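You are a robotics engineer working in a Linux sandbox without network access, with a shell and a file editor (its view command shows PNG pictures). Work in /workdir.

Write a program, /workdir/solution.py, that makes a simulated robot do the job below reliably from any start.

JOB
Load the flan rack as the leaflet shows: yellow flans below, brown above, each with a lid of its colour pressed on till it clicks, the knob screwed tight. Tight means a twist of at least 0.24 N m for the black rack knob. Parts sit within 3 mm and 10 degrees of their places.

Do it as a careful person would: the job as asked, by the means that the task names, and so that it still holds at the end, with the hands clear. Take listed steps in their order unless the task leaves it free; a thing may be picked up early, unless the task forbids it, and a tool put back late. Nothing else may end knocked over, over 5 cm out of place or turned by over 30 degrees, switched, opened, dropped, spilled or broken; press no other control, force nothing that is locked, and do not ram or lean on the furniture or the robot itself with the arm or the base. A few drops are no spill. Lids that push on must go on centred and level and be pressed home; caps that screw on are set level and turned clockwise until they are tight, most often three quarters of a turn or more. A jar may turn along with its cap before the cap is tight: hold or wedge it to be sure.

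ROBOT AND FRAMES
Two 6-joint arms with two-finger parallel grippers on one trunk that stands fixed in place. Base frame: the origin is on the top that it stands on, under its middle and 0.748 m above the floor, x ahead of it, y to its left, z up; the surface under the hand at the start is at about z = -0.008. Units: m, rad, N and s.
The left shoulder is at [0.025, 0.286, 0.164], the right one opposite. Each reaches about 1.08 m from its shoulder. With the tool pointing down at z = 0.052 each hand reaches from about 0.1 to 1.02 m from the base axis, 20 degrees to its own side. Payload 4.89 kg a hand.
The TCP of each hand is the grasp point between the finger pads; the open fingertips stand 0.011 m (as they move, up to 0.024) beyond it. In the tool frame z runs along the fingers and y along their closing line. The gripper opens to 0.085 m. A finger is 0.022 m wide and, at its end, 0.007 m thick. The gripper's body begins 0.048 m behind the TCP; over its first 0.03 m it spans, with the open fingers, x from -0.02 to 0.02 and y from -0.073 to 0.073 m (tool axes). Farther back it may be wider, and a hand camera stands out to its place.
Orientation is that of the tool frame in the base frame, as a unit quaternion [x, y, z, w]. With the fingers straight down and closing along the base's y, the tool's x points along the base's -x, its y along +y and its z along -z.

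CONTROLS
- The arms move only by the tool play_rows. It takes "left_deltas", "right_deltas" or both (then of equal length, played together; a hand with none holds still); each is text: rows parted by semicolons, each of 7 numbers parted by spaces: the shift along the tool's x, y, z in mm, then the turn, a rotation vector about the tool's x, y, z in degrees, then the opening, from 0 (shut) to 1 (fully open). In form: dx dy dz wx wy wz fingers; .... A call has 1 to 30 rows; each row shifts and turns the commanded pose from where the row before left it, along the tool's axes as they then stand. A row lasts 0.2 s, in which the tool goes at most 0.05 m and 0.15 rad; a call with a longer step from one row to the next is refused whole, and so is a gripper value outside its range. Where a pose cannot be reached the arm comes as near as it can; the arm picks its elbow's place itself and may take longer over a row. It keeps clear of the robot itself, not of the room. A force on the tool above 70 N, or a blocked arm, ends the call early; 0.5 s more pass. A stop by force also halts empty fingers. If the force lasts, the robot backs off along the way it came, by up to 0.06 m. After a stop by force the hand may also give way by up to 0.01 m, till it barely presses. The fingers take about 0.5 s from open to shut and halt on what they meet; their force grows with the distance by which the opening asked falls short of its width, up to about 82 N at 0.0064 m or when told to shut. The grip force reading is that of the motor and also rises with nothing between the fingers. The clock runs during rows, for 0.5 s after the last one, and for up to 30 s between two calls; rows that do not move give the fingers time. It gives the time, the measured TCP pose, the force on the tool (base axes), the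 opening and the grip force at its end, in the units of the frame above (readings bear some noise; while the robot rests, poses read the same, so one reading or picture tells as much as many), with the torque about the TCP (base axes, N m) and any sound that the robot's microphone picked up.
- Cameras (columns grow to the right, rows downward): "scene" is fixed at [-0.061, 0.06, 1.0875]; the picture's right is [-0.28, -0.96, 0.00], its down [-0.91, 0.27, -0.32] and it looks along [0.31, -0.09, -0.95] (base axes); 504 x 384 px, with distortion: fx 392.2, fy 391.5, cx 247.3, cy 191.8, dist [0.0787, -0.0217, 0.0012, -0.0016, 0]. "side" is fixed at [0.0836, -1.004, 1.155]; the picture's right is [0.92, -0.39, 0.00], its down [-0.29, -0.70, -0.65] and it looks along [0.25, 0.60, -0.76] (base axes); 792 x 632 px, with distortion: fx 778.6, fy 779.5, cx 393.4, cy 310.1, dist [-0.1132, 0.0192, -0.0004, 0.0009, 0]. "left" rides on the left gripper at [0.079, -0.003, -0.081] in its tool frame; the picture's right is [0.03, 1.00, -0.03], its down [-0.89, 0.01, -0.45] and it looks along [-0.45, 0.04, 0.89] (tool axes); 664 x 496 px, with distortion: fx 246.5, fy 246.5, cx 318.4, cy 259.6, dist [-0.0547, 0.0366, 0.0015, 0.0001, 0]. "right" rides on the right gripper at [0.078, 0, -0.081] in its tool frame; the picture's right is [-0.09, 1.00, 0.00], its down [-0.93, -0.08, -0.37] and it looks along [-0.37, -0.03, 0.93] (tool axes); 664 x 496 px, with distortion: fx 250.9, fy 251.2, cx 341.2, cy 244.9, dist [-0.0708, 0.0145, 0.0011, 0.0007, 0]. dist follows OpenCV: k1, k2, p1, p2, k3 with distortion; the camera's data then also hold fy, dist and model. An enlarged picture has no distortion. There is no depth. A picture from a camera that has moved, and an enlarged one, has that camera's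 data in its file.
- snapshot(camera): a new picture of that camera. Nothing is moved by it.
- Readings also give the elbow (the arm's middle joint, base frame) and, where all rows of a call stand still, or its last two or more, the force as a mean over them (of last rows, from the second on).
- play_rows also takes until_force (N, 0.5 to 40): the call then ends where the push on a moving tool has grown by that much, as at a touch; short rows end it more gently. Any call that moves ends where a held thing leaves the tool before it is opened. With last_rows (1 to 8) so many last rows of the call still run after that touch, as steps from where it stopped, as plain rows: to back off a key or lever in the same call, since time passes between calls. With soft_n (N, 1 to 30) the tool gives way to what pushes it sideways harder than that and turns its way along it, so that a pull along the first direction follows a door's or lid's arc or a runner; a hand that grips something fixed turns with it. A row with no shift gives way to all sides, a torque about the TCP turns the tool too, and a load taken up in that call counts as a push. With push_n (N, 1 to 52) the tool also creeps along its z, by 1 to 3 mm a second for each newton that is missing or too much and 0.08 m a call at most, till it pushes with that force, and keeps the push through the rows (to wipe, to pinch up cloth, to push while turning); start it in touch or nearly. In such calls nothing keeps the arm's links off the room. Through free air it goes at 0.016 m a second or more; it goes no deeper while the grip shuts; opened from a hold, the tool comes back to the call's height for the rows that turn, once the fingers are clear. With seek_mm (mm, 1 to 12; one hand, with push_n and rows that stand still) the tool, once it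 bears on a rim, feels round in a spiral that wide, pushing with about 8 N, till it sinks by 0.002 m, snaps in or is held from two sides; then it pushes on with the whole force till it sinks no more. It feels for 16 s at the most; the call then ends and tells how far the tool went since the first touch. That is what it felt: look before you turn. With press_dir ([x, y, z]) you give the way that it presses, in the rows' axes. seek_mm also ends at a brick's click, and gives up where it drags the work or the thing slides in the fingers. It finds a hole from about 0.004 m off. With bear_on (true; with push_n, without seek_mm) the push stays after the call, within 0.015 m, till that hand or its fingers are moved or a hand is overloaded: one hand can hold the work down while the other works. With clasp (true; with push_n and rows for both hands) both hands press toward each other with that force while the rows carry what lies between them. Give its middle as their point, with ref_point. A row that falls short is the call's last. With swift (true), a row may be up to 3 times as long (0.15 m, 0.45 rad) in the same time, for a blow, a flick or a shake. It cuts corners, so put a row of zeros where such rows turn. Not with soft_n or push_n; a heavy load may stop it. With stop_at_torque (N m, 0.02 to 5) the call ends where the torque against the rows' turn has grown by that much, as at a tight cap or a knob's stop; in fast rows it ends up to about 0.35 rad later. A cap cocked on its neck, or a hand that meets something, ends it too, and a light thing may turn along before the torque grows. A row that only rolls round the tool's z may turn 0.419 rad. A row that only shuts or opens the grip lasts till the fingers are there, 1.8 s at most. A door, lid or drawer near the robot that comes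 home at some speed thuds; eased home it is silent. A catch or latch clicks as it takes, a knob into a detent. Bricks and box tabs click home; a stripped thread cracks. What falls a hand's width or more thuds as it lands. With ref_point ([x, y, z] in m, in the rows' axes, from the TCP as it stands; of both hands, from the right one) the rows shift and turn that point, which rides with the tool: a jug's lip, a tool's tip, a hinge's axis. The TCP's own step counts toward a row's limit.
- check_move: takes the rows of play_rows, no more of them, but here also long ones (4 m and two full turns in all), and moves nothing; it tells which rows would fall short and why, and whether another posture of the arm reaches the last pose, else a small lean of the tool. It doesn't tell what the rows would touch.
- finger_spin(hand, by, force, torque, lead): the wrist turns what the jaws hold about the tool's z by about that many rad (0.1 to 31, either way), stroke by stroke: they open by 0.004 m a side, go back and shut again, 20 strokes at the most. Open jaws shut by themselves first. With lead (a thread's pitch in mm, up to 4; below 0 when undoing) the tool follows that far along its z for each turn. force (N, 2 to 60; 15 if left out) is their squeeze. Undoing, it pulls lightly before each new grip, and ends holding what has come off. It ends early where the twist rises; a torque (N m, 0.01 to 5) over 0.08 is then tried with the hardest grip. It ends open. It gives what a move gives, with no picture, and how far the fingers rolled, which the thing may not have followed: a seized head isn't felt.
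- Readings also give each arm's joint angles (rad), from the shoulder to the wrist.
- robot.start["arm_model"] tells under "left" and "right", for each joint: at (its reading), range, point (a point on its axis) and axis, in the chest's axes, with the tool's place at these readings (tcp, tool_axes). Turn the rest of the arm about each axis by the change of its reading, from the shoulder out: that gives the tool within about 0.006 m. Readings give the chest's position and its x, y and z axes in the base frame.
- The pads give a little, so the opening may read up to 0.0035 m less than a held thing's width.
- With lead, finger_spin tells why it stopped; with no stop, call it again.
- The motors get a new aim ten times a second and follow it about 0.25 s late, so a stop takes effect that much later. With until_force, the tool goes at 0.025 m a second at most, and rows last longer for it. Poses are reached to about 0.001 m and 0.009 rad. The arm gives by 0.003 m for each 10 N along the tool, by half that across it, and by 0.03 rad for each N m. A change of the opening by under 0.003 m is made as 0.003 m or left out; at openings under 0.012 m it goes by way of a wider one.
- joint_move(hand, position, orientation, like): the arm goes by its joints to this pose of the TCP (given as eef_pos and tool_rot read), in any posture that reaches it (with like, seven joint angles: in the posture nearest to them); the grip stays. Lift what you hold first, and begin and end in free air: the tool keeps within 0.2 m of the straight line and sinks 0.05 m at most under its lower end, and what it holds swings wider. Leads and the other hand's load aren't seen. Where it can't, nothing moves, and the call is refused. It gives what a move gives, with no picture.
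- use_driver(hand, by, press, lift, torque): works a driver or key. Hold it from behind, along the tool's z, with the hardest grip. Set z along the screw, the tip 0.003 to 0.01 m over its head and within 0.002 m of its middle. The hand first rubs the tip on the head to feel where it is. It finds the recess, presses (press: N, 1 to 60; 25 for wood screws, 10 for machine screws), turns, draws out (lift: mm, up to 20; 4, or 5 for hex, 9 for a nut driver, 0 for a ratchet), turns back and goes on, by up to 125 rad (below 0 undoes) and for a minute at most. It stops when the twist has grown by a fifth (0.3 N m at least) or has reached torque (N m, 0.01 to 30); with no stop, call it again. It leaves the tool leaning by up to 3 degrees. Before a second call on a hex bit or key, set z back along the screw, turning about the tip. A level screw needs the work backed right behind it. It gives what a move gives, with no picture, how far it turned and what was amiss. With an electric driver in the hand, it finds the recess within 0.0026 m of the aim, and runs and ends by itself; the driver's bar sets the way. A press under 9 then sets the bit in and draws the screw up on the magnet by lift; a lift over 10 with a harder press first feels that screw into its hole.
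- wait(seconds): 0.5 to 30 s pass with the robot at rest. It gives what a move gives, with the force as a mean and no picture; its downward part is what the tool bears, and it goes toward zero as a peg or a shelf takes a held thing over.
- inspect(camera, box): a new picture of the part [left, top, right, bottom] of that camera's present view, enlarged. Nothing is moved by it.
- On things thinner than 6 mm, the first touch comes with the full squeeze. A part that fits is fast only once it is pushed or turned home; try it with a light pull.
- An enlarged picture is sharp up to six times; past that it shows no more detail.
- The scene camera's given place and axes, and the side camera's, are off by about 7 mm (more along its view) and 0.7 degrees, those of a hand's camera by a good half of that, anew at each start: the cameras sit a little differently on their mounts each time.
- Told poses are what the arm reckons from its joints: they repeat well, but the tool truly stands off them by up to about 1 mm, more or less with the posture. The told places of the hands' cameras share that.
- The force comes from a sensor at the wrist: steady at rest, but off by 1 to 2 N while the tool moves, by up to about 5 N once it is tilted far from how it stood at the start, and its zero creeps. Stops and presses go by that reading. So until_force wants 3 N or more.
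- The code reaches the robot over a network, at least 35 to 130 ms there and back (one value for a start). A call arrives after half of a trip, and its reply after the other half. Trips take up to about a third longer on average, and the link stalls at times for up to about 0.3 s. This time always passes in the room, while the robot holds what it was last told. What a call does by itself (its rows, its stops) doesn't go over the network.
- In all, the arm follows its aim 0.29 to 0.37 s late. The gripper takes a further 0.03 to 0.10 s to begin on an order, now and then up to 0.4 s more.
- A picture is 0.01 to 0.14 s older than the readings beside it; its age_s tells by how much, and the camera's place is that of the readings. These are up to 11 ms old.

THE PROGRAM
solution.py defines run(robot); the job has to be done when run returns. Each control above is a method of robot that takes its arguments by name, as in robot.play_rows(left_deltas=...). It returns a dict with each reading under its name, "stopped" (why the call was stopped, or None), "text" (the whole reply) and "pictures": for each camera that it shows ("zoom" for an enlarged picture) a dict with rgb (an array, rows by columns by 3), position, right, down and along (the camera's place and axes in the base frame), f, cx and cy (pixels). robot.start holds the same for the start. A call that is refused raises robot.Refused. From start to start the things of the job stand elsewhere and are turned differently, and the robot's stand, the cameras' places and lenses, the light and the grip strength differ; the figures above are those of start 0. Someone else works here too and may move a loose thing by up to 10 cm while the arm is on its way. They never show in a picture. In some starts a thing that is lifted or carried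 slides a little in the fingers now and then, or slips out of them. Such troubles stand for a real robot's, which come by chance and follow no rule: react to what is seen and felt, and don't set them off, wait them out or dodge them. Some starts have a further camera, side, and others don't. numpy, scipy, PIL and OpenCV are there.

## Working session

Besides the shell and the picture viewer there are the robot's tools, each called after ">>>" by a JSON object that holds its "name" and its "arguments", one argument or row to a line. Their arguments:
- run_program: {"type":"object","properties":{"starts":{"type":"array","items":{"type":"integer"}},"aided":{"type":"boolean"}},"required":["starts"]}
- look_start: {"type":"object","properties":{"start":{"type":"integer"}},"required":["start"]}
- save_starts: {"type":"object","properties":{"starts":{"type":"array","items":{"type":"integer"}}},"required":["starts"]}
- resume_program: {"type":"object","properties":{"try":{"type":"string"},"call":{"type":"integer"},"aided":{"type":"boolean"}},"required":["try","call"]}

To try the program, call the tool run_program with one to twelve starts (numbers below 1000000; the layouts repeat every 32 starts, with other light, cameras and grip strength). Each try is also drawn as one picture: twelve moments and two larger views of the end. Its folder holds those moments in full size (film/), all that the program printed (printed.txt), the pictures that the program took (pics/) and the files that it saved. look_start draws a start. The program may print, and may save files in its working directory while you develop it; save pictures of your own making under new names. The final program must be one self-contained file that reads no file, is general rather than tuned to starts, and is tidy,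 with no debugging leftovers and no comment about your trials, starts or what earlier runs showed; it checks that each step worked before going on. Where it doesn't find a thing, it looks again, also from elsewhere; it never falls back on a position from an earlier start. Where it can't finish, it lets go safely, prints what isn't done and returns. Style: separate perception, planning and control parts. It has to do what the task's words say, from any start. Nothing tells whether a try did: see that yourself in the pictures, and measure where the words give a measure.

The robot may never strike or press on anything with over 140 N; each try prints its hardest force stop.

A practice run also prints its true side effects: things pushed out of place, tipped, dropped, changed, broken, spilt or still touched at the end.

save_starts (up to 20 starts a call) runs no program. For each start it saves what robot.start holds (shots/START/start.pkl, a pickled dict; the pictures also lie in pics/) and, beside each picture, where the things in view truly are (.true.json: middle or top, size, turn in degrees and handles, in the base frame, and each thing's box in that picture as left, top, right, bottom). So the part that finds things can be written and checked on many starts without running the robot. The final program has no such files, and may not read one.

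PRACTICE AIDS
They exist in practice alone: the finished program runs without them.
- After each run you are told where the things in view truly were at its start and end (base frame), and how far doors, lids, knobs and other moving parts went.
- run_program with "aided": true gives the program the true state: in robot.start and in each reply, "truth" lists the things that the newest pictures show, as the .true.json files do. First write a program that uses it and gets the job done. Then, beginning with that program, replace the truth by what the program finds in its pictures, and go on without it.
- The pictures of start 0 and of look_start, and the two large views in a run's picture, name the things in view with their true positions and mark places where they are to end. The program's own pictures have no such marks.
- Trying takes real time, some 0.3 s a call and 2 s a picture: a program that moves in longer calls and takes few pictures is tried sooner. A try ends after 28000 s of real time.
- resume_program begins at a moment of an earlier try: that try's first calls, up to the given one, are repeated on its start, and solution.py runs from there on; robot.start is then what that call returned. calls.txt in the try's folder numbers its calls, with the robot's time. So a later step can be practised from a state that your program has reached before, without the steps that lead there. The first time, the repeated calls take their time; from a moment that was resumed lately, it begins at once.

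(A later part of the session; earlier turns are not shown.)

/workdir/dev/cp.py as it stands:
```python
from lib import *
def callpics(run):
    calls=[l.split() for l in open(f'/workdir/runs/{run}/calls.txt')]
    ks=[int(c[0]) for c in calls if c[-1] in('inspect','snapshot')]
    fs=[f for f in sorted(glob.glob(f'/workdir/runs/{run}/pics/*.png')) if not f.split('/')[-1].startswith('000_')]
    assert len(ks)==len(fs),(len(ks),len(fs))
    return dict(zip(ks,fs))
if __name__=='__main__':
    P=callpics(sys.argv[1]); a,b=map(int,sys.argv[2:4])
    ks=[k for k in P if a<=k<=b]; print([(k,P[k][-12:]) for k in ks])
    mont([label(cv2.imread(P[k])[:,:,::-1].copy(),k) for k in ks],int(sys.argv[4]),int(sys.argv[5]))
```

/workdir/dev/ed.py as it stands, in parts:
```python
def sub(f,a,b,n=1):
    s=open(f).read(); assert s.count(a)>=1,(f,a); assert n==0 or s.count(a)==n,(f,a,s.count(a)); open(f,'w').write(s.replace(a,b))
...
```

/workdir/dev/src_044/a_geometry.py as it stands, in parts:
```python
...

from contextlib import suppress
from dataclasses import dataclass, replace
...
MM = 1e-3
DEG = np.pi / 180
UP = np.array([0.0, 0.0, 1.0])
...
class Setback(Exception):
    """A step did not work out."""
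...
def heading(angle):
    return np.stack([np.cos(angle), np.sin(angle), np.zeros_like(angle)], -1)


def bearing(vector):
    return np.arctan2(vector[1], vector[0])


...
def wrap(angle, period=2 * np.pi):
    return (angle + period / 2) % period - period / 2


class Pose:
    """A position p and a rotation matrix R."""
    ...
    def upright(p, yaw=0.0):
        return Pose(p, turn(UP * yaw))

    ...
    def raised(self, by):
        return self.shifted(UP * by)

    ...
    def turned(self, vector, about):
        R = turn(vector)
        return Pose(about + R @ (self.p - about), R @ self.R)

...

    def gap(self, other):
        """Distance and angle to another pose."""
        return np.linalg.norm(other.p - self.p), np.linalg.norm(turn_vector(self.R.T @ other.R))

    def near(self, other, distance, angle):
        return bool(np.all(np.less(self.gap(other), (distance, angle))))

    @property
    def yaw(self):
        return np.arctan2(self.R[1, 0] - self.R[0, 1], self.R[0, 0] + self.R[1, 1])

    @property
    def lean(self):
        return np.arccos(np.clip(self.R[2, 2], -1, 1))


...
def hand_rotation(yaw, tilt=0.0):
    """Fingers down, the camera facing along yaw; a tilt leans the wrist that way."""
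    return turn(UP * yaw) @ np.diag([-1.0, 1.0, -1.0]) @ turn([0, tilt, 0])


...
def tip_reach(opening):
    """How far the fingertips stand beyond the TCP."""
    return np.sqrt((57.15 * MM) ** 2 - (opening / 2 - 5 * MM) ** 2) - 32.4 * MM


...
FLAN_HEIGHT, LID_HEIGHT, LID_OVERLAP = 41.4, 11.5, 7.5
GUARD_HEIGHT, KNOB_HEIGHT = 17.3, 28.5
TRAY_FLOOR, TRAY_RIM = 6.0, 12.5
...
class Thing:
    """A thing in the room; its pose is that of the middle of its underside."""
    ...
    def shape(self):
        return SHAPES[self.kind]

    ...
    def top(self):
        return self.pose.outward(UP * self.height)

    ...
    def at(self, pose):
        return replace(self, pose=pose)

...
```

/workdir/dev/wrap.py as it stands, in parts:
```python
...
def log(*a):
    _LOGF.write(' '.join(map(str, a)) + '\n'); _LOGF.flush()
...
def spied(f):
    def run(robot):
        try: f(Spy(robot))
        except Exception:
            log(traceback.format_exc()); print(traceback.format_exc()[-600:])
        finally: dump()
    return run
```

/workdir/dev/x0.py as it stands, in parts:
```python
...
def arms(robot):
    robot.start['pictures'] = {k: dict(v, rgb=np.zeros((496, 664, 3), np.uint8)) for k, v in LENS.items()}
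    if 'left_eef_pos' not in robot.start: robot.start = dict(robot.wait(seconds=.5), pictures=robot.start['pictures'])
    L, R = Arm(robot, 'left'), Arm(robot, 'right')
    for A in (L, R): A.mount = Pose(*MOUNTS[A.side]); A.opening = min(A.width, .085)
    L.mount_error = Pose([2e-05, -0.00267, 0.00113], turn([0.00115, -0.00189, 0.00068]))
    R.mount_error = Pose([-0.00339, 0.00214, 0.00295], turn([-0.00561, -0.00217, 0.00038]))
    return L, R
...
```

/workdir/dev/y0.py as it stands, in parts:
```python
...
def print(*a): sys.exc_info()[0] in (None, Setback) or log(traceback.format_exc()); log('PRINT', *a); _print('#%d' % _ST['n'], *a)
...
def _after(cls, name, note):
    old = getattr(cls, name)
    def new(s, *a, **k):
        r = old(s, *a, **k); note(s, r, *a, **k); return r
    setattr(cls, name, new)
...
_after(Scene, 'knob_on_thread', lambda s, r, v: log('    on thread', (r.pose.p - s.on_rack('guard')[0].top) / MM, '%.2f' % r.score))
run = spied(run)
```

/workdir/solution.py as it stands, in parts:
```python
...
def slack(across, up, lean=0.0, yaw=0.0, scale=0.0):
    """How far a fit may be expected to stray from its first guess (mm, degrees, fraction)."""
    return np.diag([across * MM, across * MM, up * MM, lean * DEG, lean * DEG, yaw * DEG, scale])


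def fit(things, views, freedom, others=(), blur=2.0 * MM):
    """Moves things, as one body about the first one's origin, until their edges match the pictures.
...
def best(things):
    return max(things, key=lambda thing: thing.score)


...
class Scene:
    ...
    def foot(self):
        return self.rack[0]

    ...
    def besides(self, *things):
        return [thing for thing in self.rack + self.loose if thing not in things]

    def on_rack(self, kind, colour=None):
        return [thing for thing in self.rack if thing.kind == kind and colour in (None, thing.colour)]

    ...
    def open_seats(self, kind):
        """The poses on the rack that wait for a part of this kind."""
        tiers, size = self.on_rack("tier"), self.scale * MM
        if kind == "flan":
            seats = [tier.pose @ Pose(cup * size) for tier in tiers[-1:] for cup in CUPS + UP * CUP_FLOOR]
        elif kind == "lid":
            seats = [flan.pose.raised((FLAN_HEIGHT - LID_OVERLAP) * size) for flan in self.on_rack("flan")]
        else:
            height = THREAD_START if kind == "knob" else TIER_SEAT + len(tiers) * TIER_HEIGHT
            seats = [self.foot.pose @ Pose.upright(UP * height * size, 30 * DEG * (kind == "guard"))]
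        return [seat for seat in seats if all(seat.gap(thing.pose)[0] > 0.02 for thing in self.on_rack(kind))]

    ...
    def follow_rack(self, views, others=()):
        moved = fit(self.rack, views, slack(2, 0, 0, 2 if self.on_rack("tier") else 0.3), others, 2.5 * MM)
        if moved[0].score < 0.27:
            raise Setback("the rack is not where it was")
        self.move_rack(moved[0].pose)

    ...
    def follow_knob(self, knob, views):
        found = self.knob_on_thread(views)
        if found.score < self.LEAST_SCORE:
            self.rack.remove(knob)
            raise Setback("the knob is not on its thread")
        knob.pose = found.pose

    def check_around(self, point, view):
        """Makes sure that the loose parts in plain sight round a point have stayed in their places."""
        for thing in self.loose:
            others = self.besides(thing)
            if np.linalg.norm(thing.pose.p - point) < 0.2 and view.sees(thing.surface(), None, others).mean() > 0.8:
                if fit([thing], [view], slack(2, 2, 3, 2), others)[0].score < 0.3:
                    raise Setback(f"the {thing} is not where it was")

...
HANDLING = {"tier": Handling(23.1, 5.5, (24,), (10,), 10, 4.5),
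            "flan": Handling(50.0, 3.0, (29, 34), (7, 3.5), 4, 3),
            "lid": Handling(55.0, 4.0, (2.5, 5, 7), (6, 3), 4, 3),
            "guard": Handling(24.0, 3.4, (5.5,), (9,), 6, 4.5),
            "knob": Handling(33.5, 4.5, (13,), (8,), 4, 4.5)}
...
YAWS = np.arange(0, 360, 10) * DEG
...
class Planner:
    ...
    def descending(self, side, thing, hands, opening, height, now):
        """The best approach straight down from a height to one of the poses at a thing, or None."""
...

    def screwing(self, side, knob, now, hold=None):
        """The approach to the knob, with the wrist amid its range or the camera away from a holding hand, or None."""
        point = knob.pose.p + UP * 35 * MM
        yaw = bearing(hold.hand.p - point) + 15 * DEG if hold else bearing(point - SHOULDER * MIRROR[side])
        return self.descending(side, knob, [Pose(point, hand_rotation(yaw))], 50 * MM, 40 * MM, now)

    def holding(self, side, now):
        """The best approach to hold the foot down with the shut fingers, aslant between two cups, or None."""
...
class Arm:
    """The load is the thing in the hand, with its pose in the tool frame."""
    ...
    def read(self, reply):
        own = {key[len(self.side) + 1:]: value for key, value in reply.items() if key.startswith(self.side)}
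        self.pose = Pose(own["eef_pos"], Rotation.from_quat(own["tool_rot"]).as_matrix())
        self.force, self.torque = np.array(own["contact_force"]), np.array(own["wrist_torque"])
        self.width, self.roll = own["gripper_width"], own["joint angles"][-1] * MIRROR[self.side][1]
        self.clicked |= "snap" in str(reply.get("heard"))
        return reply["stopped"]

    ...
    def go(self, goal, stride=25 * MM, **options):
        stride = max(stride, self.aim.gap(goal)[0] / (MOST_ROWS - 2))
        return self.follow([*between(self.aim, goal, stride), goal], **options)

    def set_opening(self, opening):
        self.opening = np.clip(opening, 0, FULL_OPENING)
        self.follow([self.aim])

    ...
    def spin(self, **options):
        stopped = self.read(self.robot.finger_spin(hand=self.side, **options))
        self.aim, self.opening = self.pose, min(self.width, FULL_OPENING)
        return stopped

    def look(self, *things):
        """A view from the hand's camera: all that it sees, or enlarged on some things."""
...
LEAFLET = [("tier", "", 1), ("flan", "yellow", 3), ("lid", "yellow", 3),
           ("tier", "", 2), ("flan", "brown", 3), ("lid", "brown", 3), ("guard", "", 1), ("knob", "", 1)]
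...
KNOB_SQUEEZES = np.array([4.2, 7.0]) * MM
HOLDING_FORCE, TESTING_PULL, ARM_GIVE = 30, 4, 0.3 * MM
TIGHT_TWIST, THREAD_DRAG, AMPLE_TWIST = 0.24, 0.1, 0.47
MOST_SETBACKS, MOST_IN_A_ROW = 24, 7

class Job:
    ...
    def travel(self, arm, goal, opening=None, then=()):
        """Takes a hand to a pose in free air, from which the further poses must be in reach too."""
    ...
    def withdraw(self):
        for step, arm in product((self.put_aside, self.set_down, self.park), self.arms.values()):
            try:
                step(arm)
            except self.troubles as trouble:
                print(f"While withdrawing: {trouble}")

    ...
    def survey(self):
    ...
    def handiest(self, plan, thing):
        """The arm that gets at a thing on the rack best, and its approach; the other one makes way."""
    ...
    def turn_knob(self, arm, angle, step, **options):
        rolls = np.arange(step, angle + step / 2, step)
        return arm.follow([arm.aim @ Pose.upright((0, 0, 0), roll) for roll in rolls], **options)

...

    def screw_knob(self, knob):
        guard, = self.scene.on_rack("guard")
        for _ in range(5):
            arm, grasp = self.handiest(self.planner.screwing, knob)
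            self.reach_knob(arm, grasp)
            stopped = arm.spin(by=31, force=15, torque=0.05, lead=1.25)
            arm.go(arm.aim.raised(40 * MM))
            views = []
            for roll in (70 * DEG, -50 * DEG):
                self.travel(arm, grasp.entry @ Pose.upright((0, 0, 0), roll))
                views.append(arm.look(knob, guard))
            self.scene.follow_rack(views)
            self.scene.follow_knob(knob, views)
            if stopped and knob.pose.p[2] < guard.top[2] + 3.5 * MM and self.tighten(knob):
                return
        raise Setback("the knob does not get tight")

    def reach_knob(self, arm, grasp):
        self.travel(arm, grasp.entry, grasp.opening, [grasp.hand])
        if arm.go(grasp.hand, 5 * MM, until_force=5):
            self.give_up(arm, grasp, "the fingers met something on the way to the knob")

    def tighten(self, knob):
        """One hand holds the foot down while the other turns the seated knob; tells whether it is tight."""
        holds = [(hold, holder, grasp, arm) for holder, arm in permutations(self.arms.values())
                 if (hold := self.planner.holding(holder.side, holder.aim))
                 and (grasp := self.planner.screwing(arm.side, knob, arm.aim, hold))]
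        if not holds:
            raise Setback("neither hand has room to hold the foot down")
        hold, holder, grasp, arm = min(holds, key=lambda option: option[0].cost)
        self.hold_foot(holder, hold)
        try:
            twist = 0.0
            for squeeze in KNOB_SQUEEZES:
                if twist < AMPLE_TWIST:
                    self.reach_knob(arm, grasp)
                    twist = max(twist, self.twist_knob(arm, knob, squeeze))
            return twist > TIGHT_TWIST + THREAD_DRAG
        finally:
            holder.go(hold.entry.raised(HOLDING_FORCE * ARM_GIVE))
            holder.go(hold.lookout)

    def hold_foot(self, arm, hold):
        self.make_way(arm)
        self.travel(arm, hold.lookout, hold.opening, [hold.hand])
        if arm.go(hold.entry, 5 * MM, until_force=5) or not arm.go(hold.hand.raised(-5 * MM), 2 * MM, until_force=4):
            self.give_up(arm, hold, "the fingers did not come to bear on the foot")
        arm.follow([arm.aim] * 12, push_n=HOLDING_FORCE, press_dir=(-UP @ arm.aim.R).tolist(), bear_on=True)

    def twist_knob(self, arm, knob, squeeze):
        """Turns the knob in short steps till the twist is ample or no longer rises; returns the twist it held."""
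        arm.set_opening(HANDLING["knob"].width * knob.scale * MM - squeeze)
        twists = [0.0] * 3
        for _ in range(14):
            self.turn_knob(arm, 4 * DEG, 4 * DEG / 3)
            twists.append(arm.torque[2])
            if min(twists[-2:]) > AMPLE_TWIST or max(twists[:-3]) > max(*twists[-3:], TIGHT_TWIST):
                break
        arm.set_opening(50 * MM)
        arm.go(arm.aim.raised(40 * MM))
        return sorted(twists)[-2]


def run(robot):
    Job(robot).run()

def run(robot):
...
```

View /workdir/runs/044_start2033/film.png

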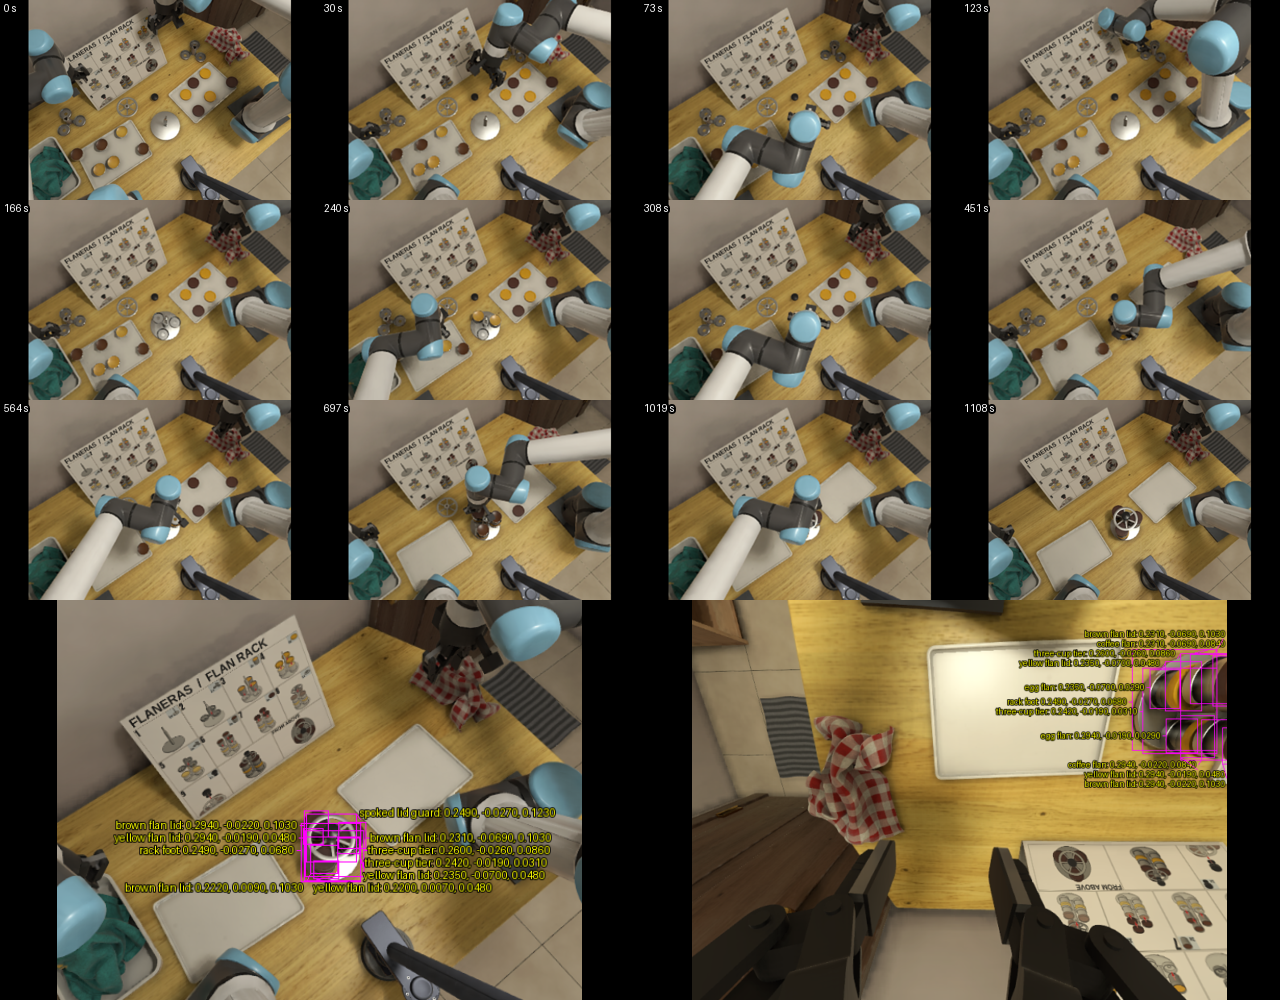

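```bash
cd /workdir/dev && python - <<'E'
from ed import *
sub(A,"from contextlib import suppress","from contextlib import contextmanager, suppress")
sub(B,'''    def check_around(self, point, view):''','''    def follow_guard(self, views):
        """Finds which way the guard's spokes point; nothing but the knob keeps it from turning on the round stud."""
        guard, others = self.guard, self.besides(self.guard)
        guesses = [guard.at(guard.pose @ Pose.upright((0, 0, 0), yaw * DEG)) for yaw in range(-30, 30, 6)]
        found = best(fit([guess], views, slack(1, 1, 0, 4), others, 1.5 * MM)[0] for guess in guesses)
        if found.score > self.LEAST_SCORE:
            guard.pose = Pose.upright(guard.pose.p, found.pose.yaw)

    def guard_twist(self):
        """By how much the guard has to be turned to lie as the leaflet shows."""
        return wrap(self.foot.pose.yaw + GUARD_YAW - self.guard.pose.yaw, self.guard.shape.period)

    def check_around(self, point, view):''')
sub(B,'30 * DEG * (kind == "guard")','GUARD_YAW * (kind == "guard")')
sub(A,"GUARD_HEIGHT, KNOB_HEIGHT = 17.3, 28.5","GUARD_RING, GUARD_THICKNESS, GUARD_HEIGHT, KNOB_HEIGHT = 45.0, 3.0, 17.3, 28.5\nGUARD_YAW = 30 * DEG")
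sub(B,'''    @property
    def scale(self):''','''    @property
    def guard(self):
        return self.on_rack("guard")[0]

    @property
    def scale(self):''')
sub(C,'''    def screwing(self, side''','''    def rubbing(self, side, guard, now):
        """The best approach to touch the guard's ring with the shut fingertips, the camera outward, or None."""
        ring = (heading(YAWS) * GUARD_RING + UP * GUARD_THICKNESS) * guard.scale * MM
        hands = [Pose(guard.pose.p + spot + UP * tip_reach(0), hand_rotation(bearing(-spot))) for spot in ring]
        return self.descending(side, guard, hands, 0.0, 60 * MM, now)

    def screwing(self, side''')
s=open(J).read()
a=s.index("    def screw_knob(self, knob):"); b=s.index("    def reach_knob(")
s=s[:a]+'''    def screw_knob(self, knob):
        """Screws the knob tight, and once more after setting the guard right if that has turned along."""
        self.screw_down(knob)
        for _ in range(3):
            if abs(self.scene.guard_twist()) > GUARD_PLAY:
                self.loosen(knob)
                self.turn_guard()
                self.screw_down(knob)

    def screw_down(self, knob):
        for _ in range(5):
            arm, grasp = self.handiest(self.planner.screwing, knob)
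            self.reach_knob(arm, grasp)
            stopped = arm.spin(by=31, force=15, torque=0.05, lead=1.25)
            arm.go(arm.aim.raised(40 * MM))
            self.look_at_knob(knob)
            if stopped and knob.pose.p[2] < self.scene.guard.top[2] + 3.5 * MM and self.tighten(knob):
                self.look_at_knob(knob)
                return
        raise Setback("the knob does not get tight")

    def look_at_knob(self, knob):
        arm, grasp = self.handiest(self.planner.screwing, knob)
        views = []
        for roll in (70 * DEG, -50 * DEG):
            self.travel(arm, grasp.entry @ Pose.upright((0, 0, 0), roll), grasp.opening)
            views.append(arm.look(knob, self.scene.guard))
        self.scene.follow_rack(views)
        self.scene.follow_knob(knob, views)
        self.scene.follow_guard(views)

'''+s[b:]
a=s.index("    def tighten(self, knob):"); b=s.index("    def hold_foot(")
s=s[:a]+'''    def tighten(self, knob):
        """Turns the seated knob home, with a harder grip if need be; tells whether it is tight."""
        twist = 0.0
        with self.foot_held(knob) as (arm, grasp):
            for squeeze in KNOB_SQUEEZES:
                if twist < AMPLE_TWIST:
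                    with self.knob_gripped(arm, grasp, squeeze):
                        twist = max(twist, self.twist_knob(arm))
        return twist > TIGHT_TWIST + THREAD_DRAG

    def loosen(self, knob):
        with self.foot_held(knob) as (arm, grasp):
            for _ in range(4):
                with self.knob_gripped(arm, grasp, KNOB_SQUEEZES[-1]):
                    self.turn_knob(arm, -42 * DEG, -3 * DEG)

    def turn_guard(self):
        """Rubs the loose guard round into its place with the shut fingertips."""
        guard, twist = self.scene.guard, self.scene.guard_twist()
        arm, touch = self.handiest(self.planner.rubbing, guard)
        self.travel(arm, touch.entry, touch.opening, [touch.hand])
        arm.go(touch.hand.raised(10 * MM), 5 * MM, until_force=3)
        arm.go(touch.hand.raised(-5 * MM), 1 * MM, until_force=3)
        arm.follow([arm.aim.turned(UP * angle, guard.pose.p) for angle in np.linspace(0, twist, 15)], push_n=3)
        arm.go(arm.aim.raised(60 * MM))

    @contextmanager
    def foot_held(self, knob):
        """Meanwhile one hand holds the foot down; gives the other arm and its approach to the knob."""
        holds = [(hold, holder, grasp, arm) for holder, arm in permutations(self.arms.values())
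                 if (hold := self.planner.holding(holder.side, holder.aim))
                 and (grasp := self.planner.screwing(arm.side, knob, arm.aim, hold))]
        if not holds:
            raise Setback("neither hand has room to hold the foot down")
        hold, holder, grasp, arm = min(holds, key=lambda option: option[0].cost)
        self.hold_foot(holder, hold)
        try:
            yield arm, grasp
        finally:
            holder.go(hold.entry.raised(HOLDING_FORCE * ARM_GIVE))
            holder.go(hold.lookout)

'''+s[b:]
a=s.index("    def twist_knob("); b=s.index("\n\ndef run(robot)")
s=s[:a]+'''    @contextmanager
    def knob_gripped(self, arm, grasp, squeeze):
        self.reach_knob(arm, grasp)
        arm.set_opening(HANDLING["knob"].width * self.scene.scale * MM - squeeze)
        try:
            yield
        finally:
            arm.set_opening(grasp.opening)
            arm.go(arm.aim.raised(40 * MM))

    def twist_knob(self, arm):
        """Turns the knob in short steps till the twist is ample or no longer rises; returns the twist it held."""
        twists = [0.0] * 3
        for _ in range(14):
            self.turn_knob(arm, 4 * DEG, 4 * DEG / 3)
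            twists.append(arm.torque[2])
            if min(twists[-2:]) > AMPLE_TWIST or max(twists[:-3]) > max(*twists[-3:], TIGHT_TWIST):
                break
        return sorted(twists)[-2]
'''+s[b:]
s=s.replace("MOST_SETBACKS, MOST_IN_A_ROW = 24, 7","GUARD_PLAY = 5 * DEG\nMOST_SETBACKS, MOST_IN_A_ROW = 24, 7")
open(J,'w').write(s)
sub(Y,"run = spied(run)","_after(Scene, 'follow_guard', lambda s, r, v: log('    guard twist %.1f' % (s.guard_twist() / DEG)))\nrun = spied(run)")
E
cat > x22.py <<'E'

def run(robot):
    np.set_printoptions(precision=2, suppress=True)
    pics = {**robot.snapshot(camera='right')['pictures'], **robot.snapshot(camera='left')['pictures']}
    class R:
        start = {**robot.start, 'pictures': pics}
        def __getattr__(s, k): return getattr(robot, k)
    def truth():
        r = robot.snapshot(camera='scene')
        return {t['name']: t for t in r.get('truth', [])}
    def show(tag):
        T = truth(); print(tag, *[(n, T[n]['centre'], T[n]['yaw']) for n in ('rack foot', 'spoked lid guard') if n in T], 'believed twist %.1f' % (sc.guard_twist() / DEG))
    job = Job(R()); sc = job.scene; F = truth()['rack foot']
    sc.table = F['foot_top_z'][0]
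    f = Thing('foot', Pose.upright([*F['centre'][:2], sc.table], (F['yaw'] + 90) * DEG), F['size'][2] / .1486 * 1.003); sc.rack = [f, replace(f, kind='post')]
    for kind, col, n in LEAFLET:
        for seat in sc.open_seats(kind): sc.rack.append(Thing(kind, seat, sc.scale, col))
    knob = sc.rack[-1]; knob.pose = Pose(sc.guard.top)
    job.survey(); print('scale', sc.scale, 'foot', sc.foot.pose.p, sc.foot.pose.yaw / DEG)
    old = Arm.follow
    def follow(s, path, **o):
        r = old(s, path, **o)
        if o or np.abs(s.torque[2]) > .05: print('     ', s.side, o, bool(r), s.pose.p / MM, s.force, s.torque)
        return r
    Arm.follow = follow
    job.look_at_knob(knob); show('first')
    job.loosen(knob); job.look_at_knob(knob); show('loosened')
    job.turn_guard(); job.look_at_knob(knob); show('turned')
    job.screw_down(knob); show('screwed')
    job.withdraw(); show('end')
E
cd ..; cat src/*.py dev/x22.py > solution.py; python -c "import ast;ast.parse(open('solution.py').read())"; sed -n '/^def heading/,/^def wrap/p' src/a_geometry.py; sed -n '/^def hand_rotation/,/^def /p' src/a_geometry.py
```

```text
def heading(angle):
    return np.stack([np.cos(angle), np.sin(angle), np.zeros_like(angle)], -1)


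def bearing(vector):
    return np.arctan2(vector[1], vector[0])


def unit(vectors):
    return vectors / np.maximum(np.linalg.norm(vectors, axis=-1, keepdims=True), 1e-12)


def wrap(angle, period=2 * np.pi):
def hand_rotation(yaw, tilt=0.0):
    """Fingers down, the camera facing along yaw; a tilt leans the wrist that way."""
    return turn(UP * yaw) @ np.diag([-1.0, 1.0, -1.0]) @ turn([0, tilt, 0])


FULL_OPENING = 85 * MM
PAD_HALF_WIDTH = 11 * MM


def tip_reach(opening):
```

>>> {"name": "resume_program", "arguments": {
  "try": "042_start2026",
  "call": 431,
  "aided": true
}}

```text
start 2026: the program ran to its end; ended at 1285 s after 221 calls; force stops 0; side effects: none; picture: runs/048_start2026/film.png
truly, at the start (base frame, m): rack foot middle [0.285, 0.033, 0.071], turned -94.0 degrees; three-cup tier middle [0.531, 0.269, 0.025], turned -86.0 degrees; three-cup tier middle [0.485, -0.31, 0.025], turned -139.0 degrees; egg flan middle [0.287, 0.281, 0.025], turned 134.0 degrees; egg flan middle [0.241, 0.186, 0.025], turned -97.0 degrees; egg flan middle [0.304, 0.337, 0.025], turned -91.0 degrees; coffee flan middle [0.364, 0.175, 0.025], turned -95.0 degrees; coffee flan middle [0.377, 0.235, 0.025], turned 1.0 degrees; coffee flan middle [0.375, 0.312, 0.025], turned 133.0 degrees; spoked lid guard middle [0.443, 0.049, 0.007], turned -97.0 degrees; yellow flan lid middle [0.178, -0.295, 0.01], turned -63.0 degrees; yellow flan lid middle [0.207, -0.211, 0.01], turned 144.0 degrees; yellow flan lid middle [0.201, -0.128, 0.01], turned -117.0 degrees; brown flan lid middle [0.276, -0.263, 0.01], turned -89.0 degrees; brown flan lid middle [0.242, -0.346, 0.01], turned -101.0 degrees; brown flan lid middle [0.307, -0.131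, 0.014], turned -112.0 degrees
truly, at the end (base frame, m): rack foot middle [0.286, 0.039, 0.071], turned 116.0 degrees; three-cup tier middle [0.277, 0.034, 0.036], turned 118.0 degrees; three-cup tier middle [0.277, 0.035, 0.089], turned 115.0 degrees; egg flan middle [0.287, 0.083, 0.034], turned -15.0 degrees; egg flan middle [0.248, 0.019, 0.034], turned -157.0 degrees; egg flan middle [0.323, 0.017, 0.034], turned -130.0 degrees; coffee flan middle [0.29, 0.083, 0.086], turned 116.0 degrees; coffee flan middle [0.321, 0.015, 0.086], turned 130.0 degrees; coffee flan middle [0.247, 0.021, 0.086], turned -20.0 degrees; spoked lid guard middle [0.287, 0.039, 0.123], turned 118.0 degrees; yellow flan lid middle [0.248, 0.019, 0.052], turned 148.0 degrees; yellow flan lid middle [0.323, 0.017, 0.052], turned 65.0 degrees; yellow flan lid middle [0.287, 0.083, 0.052], turned 10.0 degrees; brown flan lid middle [0.247, 0.021, 0.105], turned 120.0 degrees; brown flan lid middle [0.29, 0.083, 0.105], turned 104.0 degrees; brown flan lid middle [0.321, 0.015, 0.105], turned 58.0 degrees
': 5} False [286.4  35.2 167.8] [-0.5 -0.7 -0.2] [ 0.1  -0.07  0.01]
      left {} False [286.5  35.2 168.1] [-0.5 -0.3  3.1] [ 0.1  -0.05  0.07]
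      left {} False [286.6  35.2 168.1] [-0.7  0.2  3.3] [ 0.03 -0.09  0.06]
      left {} False [286.6  35.2 168. ] [-0.3  0.1  3.2] [ 0.06 -0.02  0.06]
      left {} False [286.6  35.2 168. ] [-0.3  0.   0.3] [ 0.   -0.1   0.06]
      left {} False [286.6  35.2 168. ] [-0.6 -0.2  0.4] [ 0.04 -0.12  0.06]
      left {'until_force': 5} False [286.3  35.3 167.9] [-0.6 -0.4  0.1] [ 0.06 -0.08  0.01]
      left {} False [286.5  35.4 168.3] [-0.2  0.3  0. ] [-0.21 -0.05  0.07]
      left {} False [286.5  35.4 168.2] [-0.1 -0.5 -0.2] [ 0.07 -0.08  0.08]
      left {} False [286.5  35.4 168.2] [ 0.1 -0.2  0.4] [ 0.03 -0.04  0.09]
      left {} False [286.6  35.4 168.2] [-0.1 -0.1  0.4] [-0.01 -0.04  0.11]
      left {} False [286.6  35.4 168.2] [-0.6 -0.4  0.6] [ 0.04 -0.14  0.14]
      left {} False [286.6  35.4 168.2] [ 1.5  0.1 -0.1] [-0.05  0.1   0.21]
      left {} False [287.1  35.1 168. ] [ 1.  -1.3  0.2] [-0.02  0.39  0.27]
      right {} False [316.8 -22.8  41.4] [ 0.3 -2.6 -1.6] [ 0.32  0.11 -0.21]
      right {} False [338.2 -65.4  86.2] [-0.1 -2.2 -1.1] [ 0.21  0.04 -0.23]
      left {'until_force': 5} False [286.4  35.  167.9] [-1.1 -0.1  0.8] [ 0.01 -0.16  0.01]
      right {} False [334.6 -68.6  84.7] [ 0.1 -3.2 -0.6] [ 0.27  0.04 -0.22]
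      right {'until_force': 5} False [314.5 -25.2  40.9] [-0.1 -3.6 -1.1] [ 0.31  0.02 -0.22]
      right {'until_force': 4} True [314.6 -25.3  33.9] [ 0.4 -2.7 -0.9] [ 0.31  0.1  -0.17]
      right {'push_n': 30, 'press_dir': [-0.7415565051186341, -0.0028580292007325155, 0.6708843278727896], 'bear_on': True} False [315.  -25.6  33.3] [-5.4 -4.  29. ] [ 0.54  0.4  -0.11]
      left {'until_force': 5} False [286.3  35.1 167.5] [-1.  -0.5  0.3] [ 0.06 -0.15  0.01]
      left {} False [287.7  36.4 169. ] [1.5 6.1 4.9] [ 0.24 -0.06  0.38]
      left {} False [287.6  36.3 169. ] [3.3 5.5 2.9] [ 0.04 -0.18  0.48]
      left {} False [287.8  36.5 168.8] [2.6 5.9 2.6] [ 0.03 -0.14  0.56]
      right {} False [314.2 -25.4  41.1] [ 0.1 -2.8 -1.7] [ 0.27  0.09 -0.16]
      right {} False [334.5 -69.4  85.1] [-0.1 -2.7 -1.4] [ 0.29  0.06 -0.22]
screwed ('rack foot', [0.286, 0.039, 0.071], 116.0) ('spoked lid guard', [0.287, 0.039, 0.123], 118.0) believed twist 21.3
end ('rack foot', [0.286, 0.039, 0.071], 116.0) ('spoked lid guard', [0.287, 0.039, 0.123], 118.0) believed twist 21.3
```

```bash
cd /workdir && grep -v "right {" runs/048_start2026/printed.txt | cut -c1-150 | head -70
```

```text
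scale 0.9787012113055179 foot [ 0.29  0.03 -0.  ] -4.812691493922811
first ('rack foot', [0.286, 0.035, 0.071], -94.0) ('spoked lid guard', [0.287, 0.035, 0.123], -76.0) believed twist -18.8
      left {'until_force': 5} False [286.8  35.4 168. ] [-0.3 -0.1  0.7] [ 0.03 -0.03  0.01]
      left {} False [286.7  35.2 168.4] [-0.8 -1.4  2.8] [ 0.67 -0.45 -0.07]
      left {'until_force': 5} False [286.7  35.1 167.1] [-0.3 -0.1  0.1] [ 0.01 -0.05  0.01]
      left {'until_force': 5} False [286.7  35.5 167.3] [-0.5 -0.2 -0.2] [ 0.03 -0.07  0.02]
      left {'until_force': 5} False [286.6  35.4 167.3] [-0.1 -0.2 -0.3] [0.04 0.   0.03]
loosened ('rack foot', [0.286, 0.035, 0.071], -92.0) ('spoked lid guard', [0.287, 0.035, 0.124], -73.0) believed twist -18.8
      left {'until_force': 3} False [243.1  42.2 153.8] [-0.6 -0.4  0.5] [ 0.05 -0.08  0.01]
      left {'until_force': 3} True [242.9  42.1 142.6] [-0.4 -0.3  1.2] [ 0.04 -0.04  0.01]
      left {'push_n': 3} False [247.6  55.8 142.7] [-1.5 -0.8  3.4] [ 0.   -0.17 -0.01]
turned ('rack foot', [0.286, 0.035, 0.071], -92.0) ('spoked lid guard', [0.286, 0.036, 0.124], -90.0) believed twist -3.1
      left {'until_force': 5} False [286.  35. 168.] [-0.7 -0.1  0.5] [ 0.01 -0.09  0.02]
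      left {'until_force': 5} False [286.4  35.2 167.8] [-0.5 -0.7 -0.2] [ 0.1  -0.07  0.01]
      left {} False [286.5  35.2 168.1] [-0.5 -0.3  3.1] [ 0.1  -0.05  0.07]
      left {} False [286.6  35.2 168.1] [-0.7  0.2  3.3] [ 0.03 -0.09  0.06]
      left {} False [286.6  35.2 168. ] [-0.3  0.1  3.2] [ 0.06 -0.02  0.06]
      left {} False [286.6  35.2 168. ] [-0.3  0.   0.3] [ 0.   -0.1   0.06]
      left {} False [286.6  35.2 168. ] [-0.6 -0.2  0.4] [ 0.04 -0.12  0.06]
      left {'until_force': 5} False [286.3  35.3 167.9] [-0.6 -0.4  0.1] [ 0.06 -0.08  0.01]
      left {} False [286.5  35.4 168.3] [-0.2  0.3  0. ] [-0.21 -0.05  0.07]
      left {} False [286.5  35.4 168.2] [-0.1 -0.5 -0.2] [ 0.07 -0.08  0.08]
      left {} False [286.5  35.4 168.2] [ 0.1 -0.2  0.4] [ 0.03 -0.04  0.09]
      left {} False [286.6  35.4 168.2] [-0.1 -0.1  0.4] [-0.01 -0.04  0.11]
      left {} False [286.6  35.4 168.2] [-0.6 -0.4  0.6] [ 0.04 -0.14  0.14]
      left {} False [286.6  35.4 168.2] [ 1.5  0.1 -0.1] [-0.05  0.1   0.21]
      left {} False [287.1  35.1 168. ] [ 1.  -1.3  0.2] [-0.02  0.39  0.27]
      left {'until_force': 5} False [286.4  35.  167.9] [-1.1 -0.1  0.8] [ 0.01 -0.16  0.01]
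      left {'until_force': 5} False [286.3  35.1 167.5] [-1.  -0.5  0.3] [ 0.06 -0.15  0.01]
      left {} False [287.7  36.4 169. ] [1.5 6.1 4.9] [ 0.24 -0.06  0.38]
      left {} False [287.6  36.3 169. ] [3.3 5.5 2.9] [ 0.04 -0.18  0.48]
      left {} False [287.8  36.5 168.8] [2.6 5.9 2.6] [ 0.03 -0.14  0.56]
screwed ('rack foot', [0.286, 0.039, 0.071], 116.0) ('spoked lid guard', [0.287, 0.039, 0.123], 118.0) believed twist 21.3
end ('rack foot', [0.286, 0.039, 0.071], 116.0) ('spoked lid guard', [0.287, 0.039, 0.123], 118.0) believed twist 21.3
```

```bash
cd /workdir && sed -n '/^turned/,$p' runs/048_start2026/printed.txt | sed "s/'press_dir': \[[^]]*\], //" | cut -c1-150 | head -16; grep -n finger_spin -B2 -A8 runs/048_start2026/calls.txt | cut -d- -f2- | tr '\n' ';'; cd dev; python cp.py 048_start2026 110 221 4 400
```

```text
turned ('rack foot', [0.286, 0.035, 0.071], -92.0) ('spoked lid guard', [0.286, 0.036, 0.124], -90.0) believed twist -3.1
      left {'until_force': 5} False [286.  35. 168.] [-0.7 -0.1  0.5] [ 0.01 -0.09  0.02]
      right {} False [338.5 -65.5  85. ] [ 0.4 -2.9 -0.8] [ 0.27  0.09 -0.19]
      right {'until_force': 5} False [316.2 -22.6  41.6] [ 0.7 -2.8 -1.3] [ 0.32  0.13 -0.17]
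      right {'until_force': 4} True [316.3 -22.6  33.9] [ 0.7 -2.  -0.3] [ 0.21  0.13 -0.12]
      right {'push_n': 30, 'bear_on': True} False [316.8 -22.9  33.6] [-7.7 -4.1 30.9] [ 0.53  0.39 -0.07]
      left {'until_force': 5} False [286.4  35.2 167.8] [-0.5 -0.7 -0.2] [ 0.1  -0.07  0.01]
      left {} False [286.5  35.2 168.1] [-0.5 -0.3  3.1] [ 0.1  -0.05  0.07]
      left {} False [286.6  35.2 168.1] [-0.7  0.2  3.3] [ 0.03 -0.09  0.06]
      left {} False [286.6  35.2 168. ] [-0.3  0.1  3.2] [ 0.06 -0.02  0.06]
      left {} False [286.6  35.2 168. ] [-0.3  0.   0.3] [ 0.   -0.1   0.06]
      left {} False [286.6  35.2 168. ] [-0.6 -0.2  0.4] [ 0.04 -0.12  0.06]
      left {'until_force': 5} False [286.3  35.3 167.9] [-0.6 -0.4  0.1] [ 0.06 -0.08  0.01]
      left {} False [286.5  35.4 168.3] [-0.2  0.3  0. ] [-0.21 -0.05  0.07]
      left {} False [286.5  35.4 168.2] [-0.1 -0.5 -0.2] [ 0.07 -0.08  0.08]
      left {} False [286.5  35.4 168.2] [ 0.1 -0.2  0.4] [ 0.03 -0.04  0.09]
392 681.5 s play_rows;393 683.9 s play_rows;394:394 744.3 s finger_spin;395 745.5 s play_rows;396 745.6 s inspect;397 746.2 s check_move;398 751.3 s play_rows;399 753.7 s play_rows;400:400 821.1 s finger_spin;401 822.4 s play_rows;402 822.5 s inspect;403 823.5 s check_move;404 827.8 s play_rows;405 827.9 s check_move;406 832.6 s play_rows;407 836.2 s play_rows;408 838.2 s play_rows;-;551 1081.6 s play_rows;552 1084.1 s play_rows;553:553 1098.9 s finger_spin;554 1100.2 s play_rows;555 1100.3 s check_move;556 1103.0 s play_rows;557 1103.0 s inspect;558 1103.1 s check_move;559 1107.8 s play_rows;560 1107.9 s inspect;561 1110.2 s check_move;-;613 1192.1 s play_rows;614 1194.6 s play_rows;615:615 1221.3 s finger_spin;616 1222.6 s play_rows;617 1222.7 s check_move;618 1225.2 s play_rows;619 1225.2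 s inspect;620 1225.3 s check_move;621 1230.0 s play_rows;622 1230.1 s inspect;623 1232.4 s check_move;Traceback (most recent call last):
  File "/workdir/dev/cp.py", line 9, in <module>
    P=callpics(sys.argv[1]); a,b=map(int,sys.argv[2:4])
  File "/workdir/dev/cp.py", line 6, in callpics
    assert len(ks)==len(fs),(len(ks),len(fs))
           ^^^^^^^^^^^^^^^^
AssertionError: (134, 35)
```

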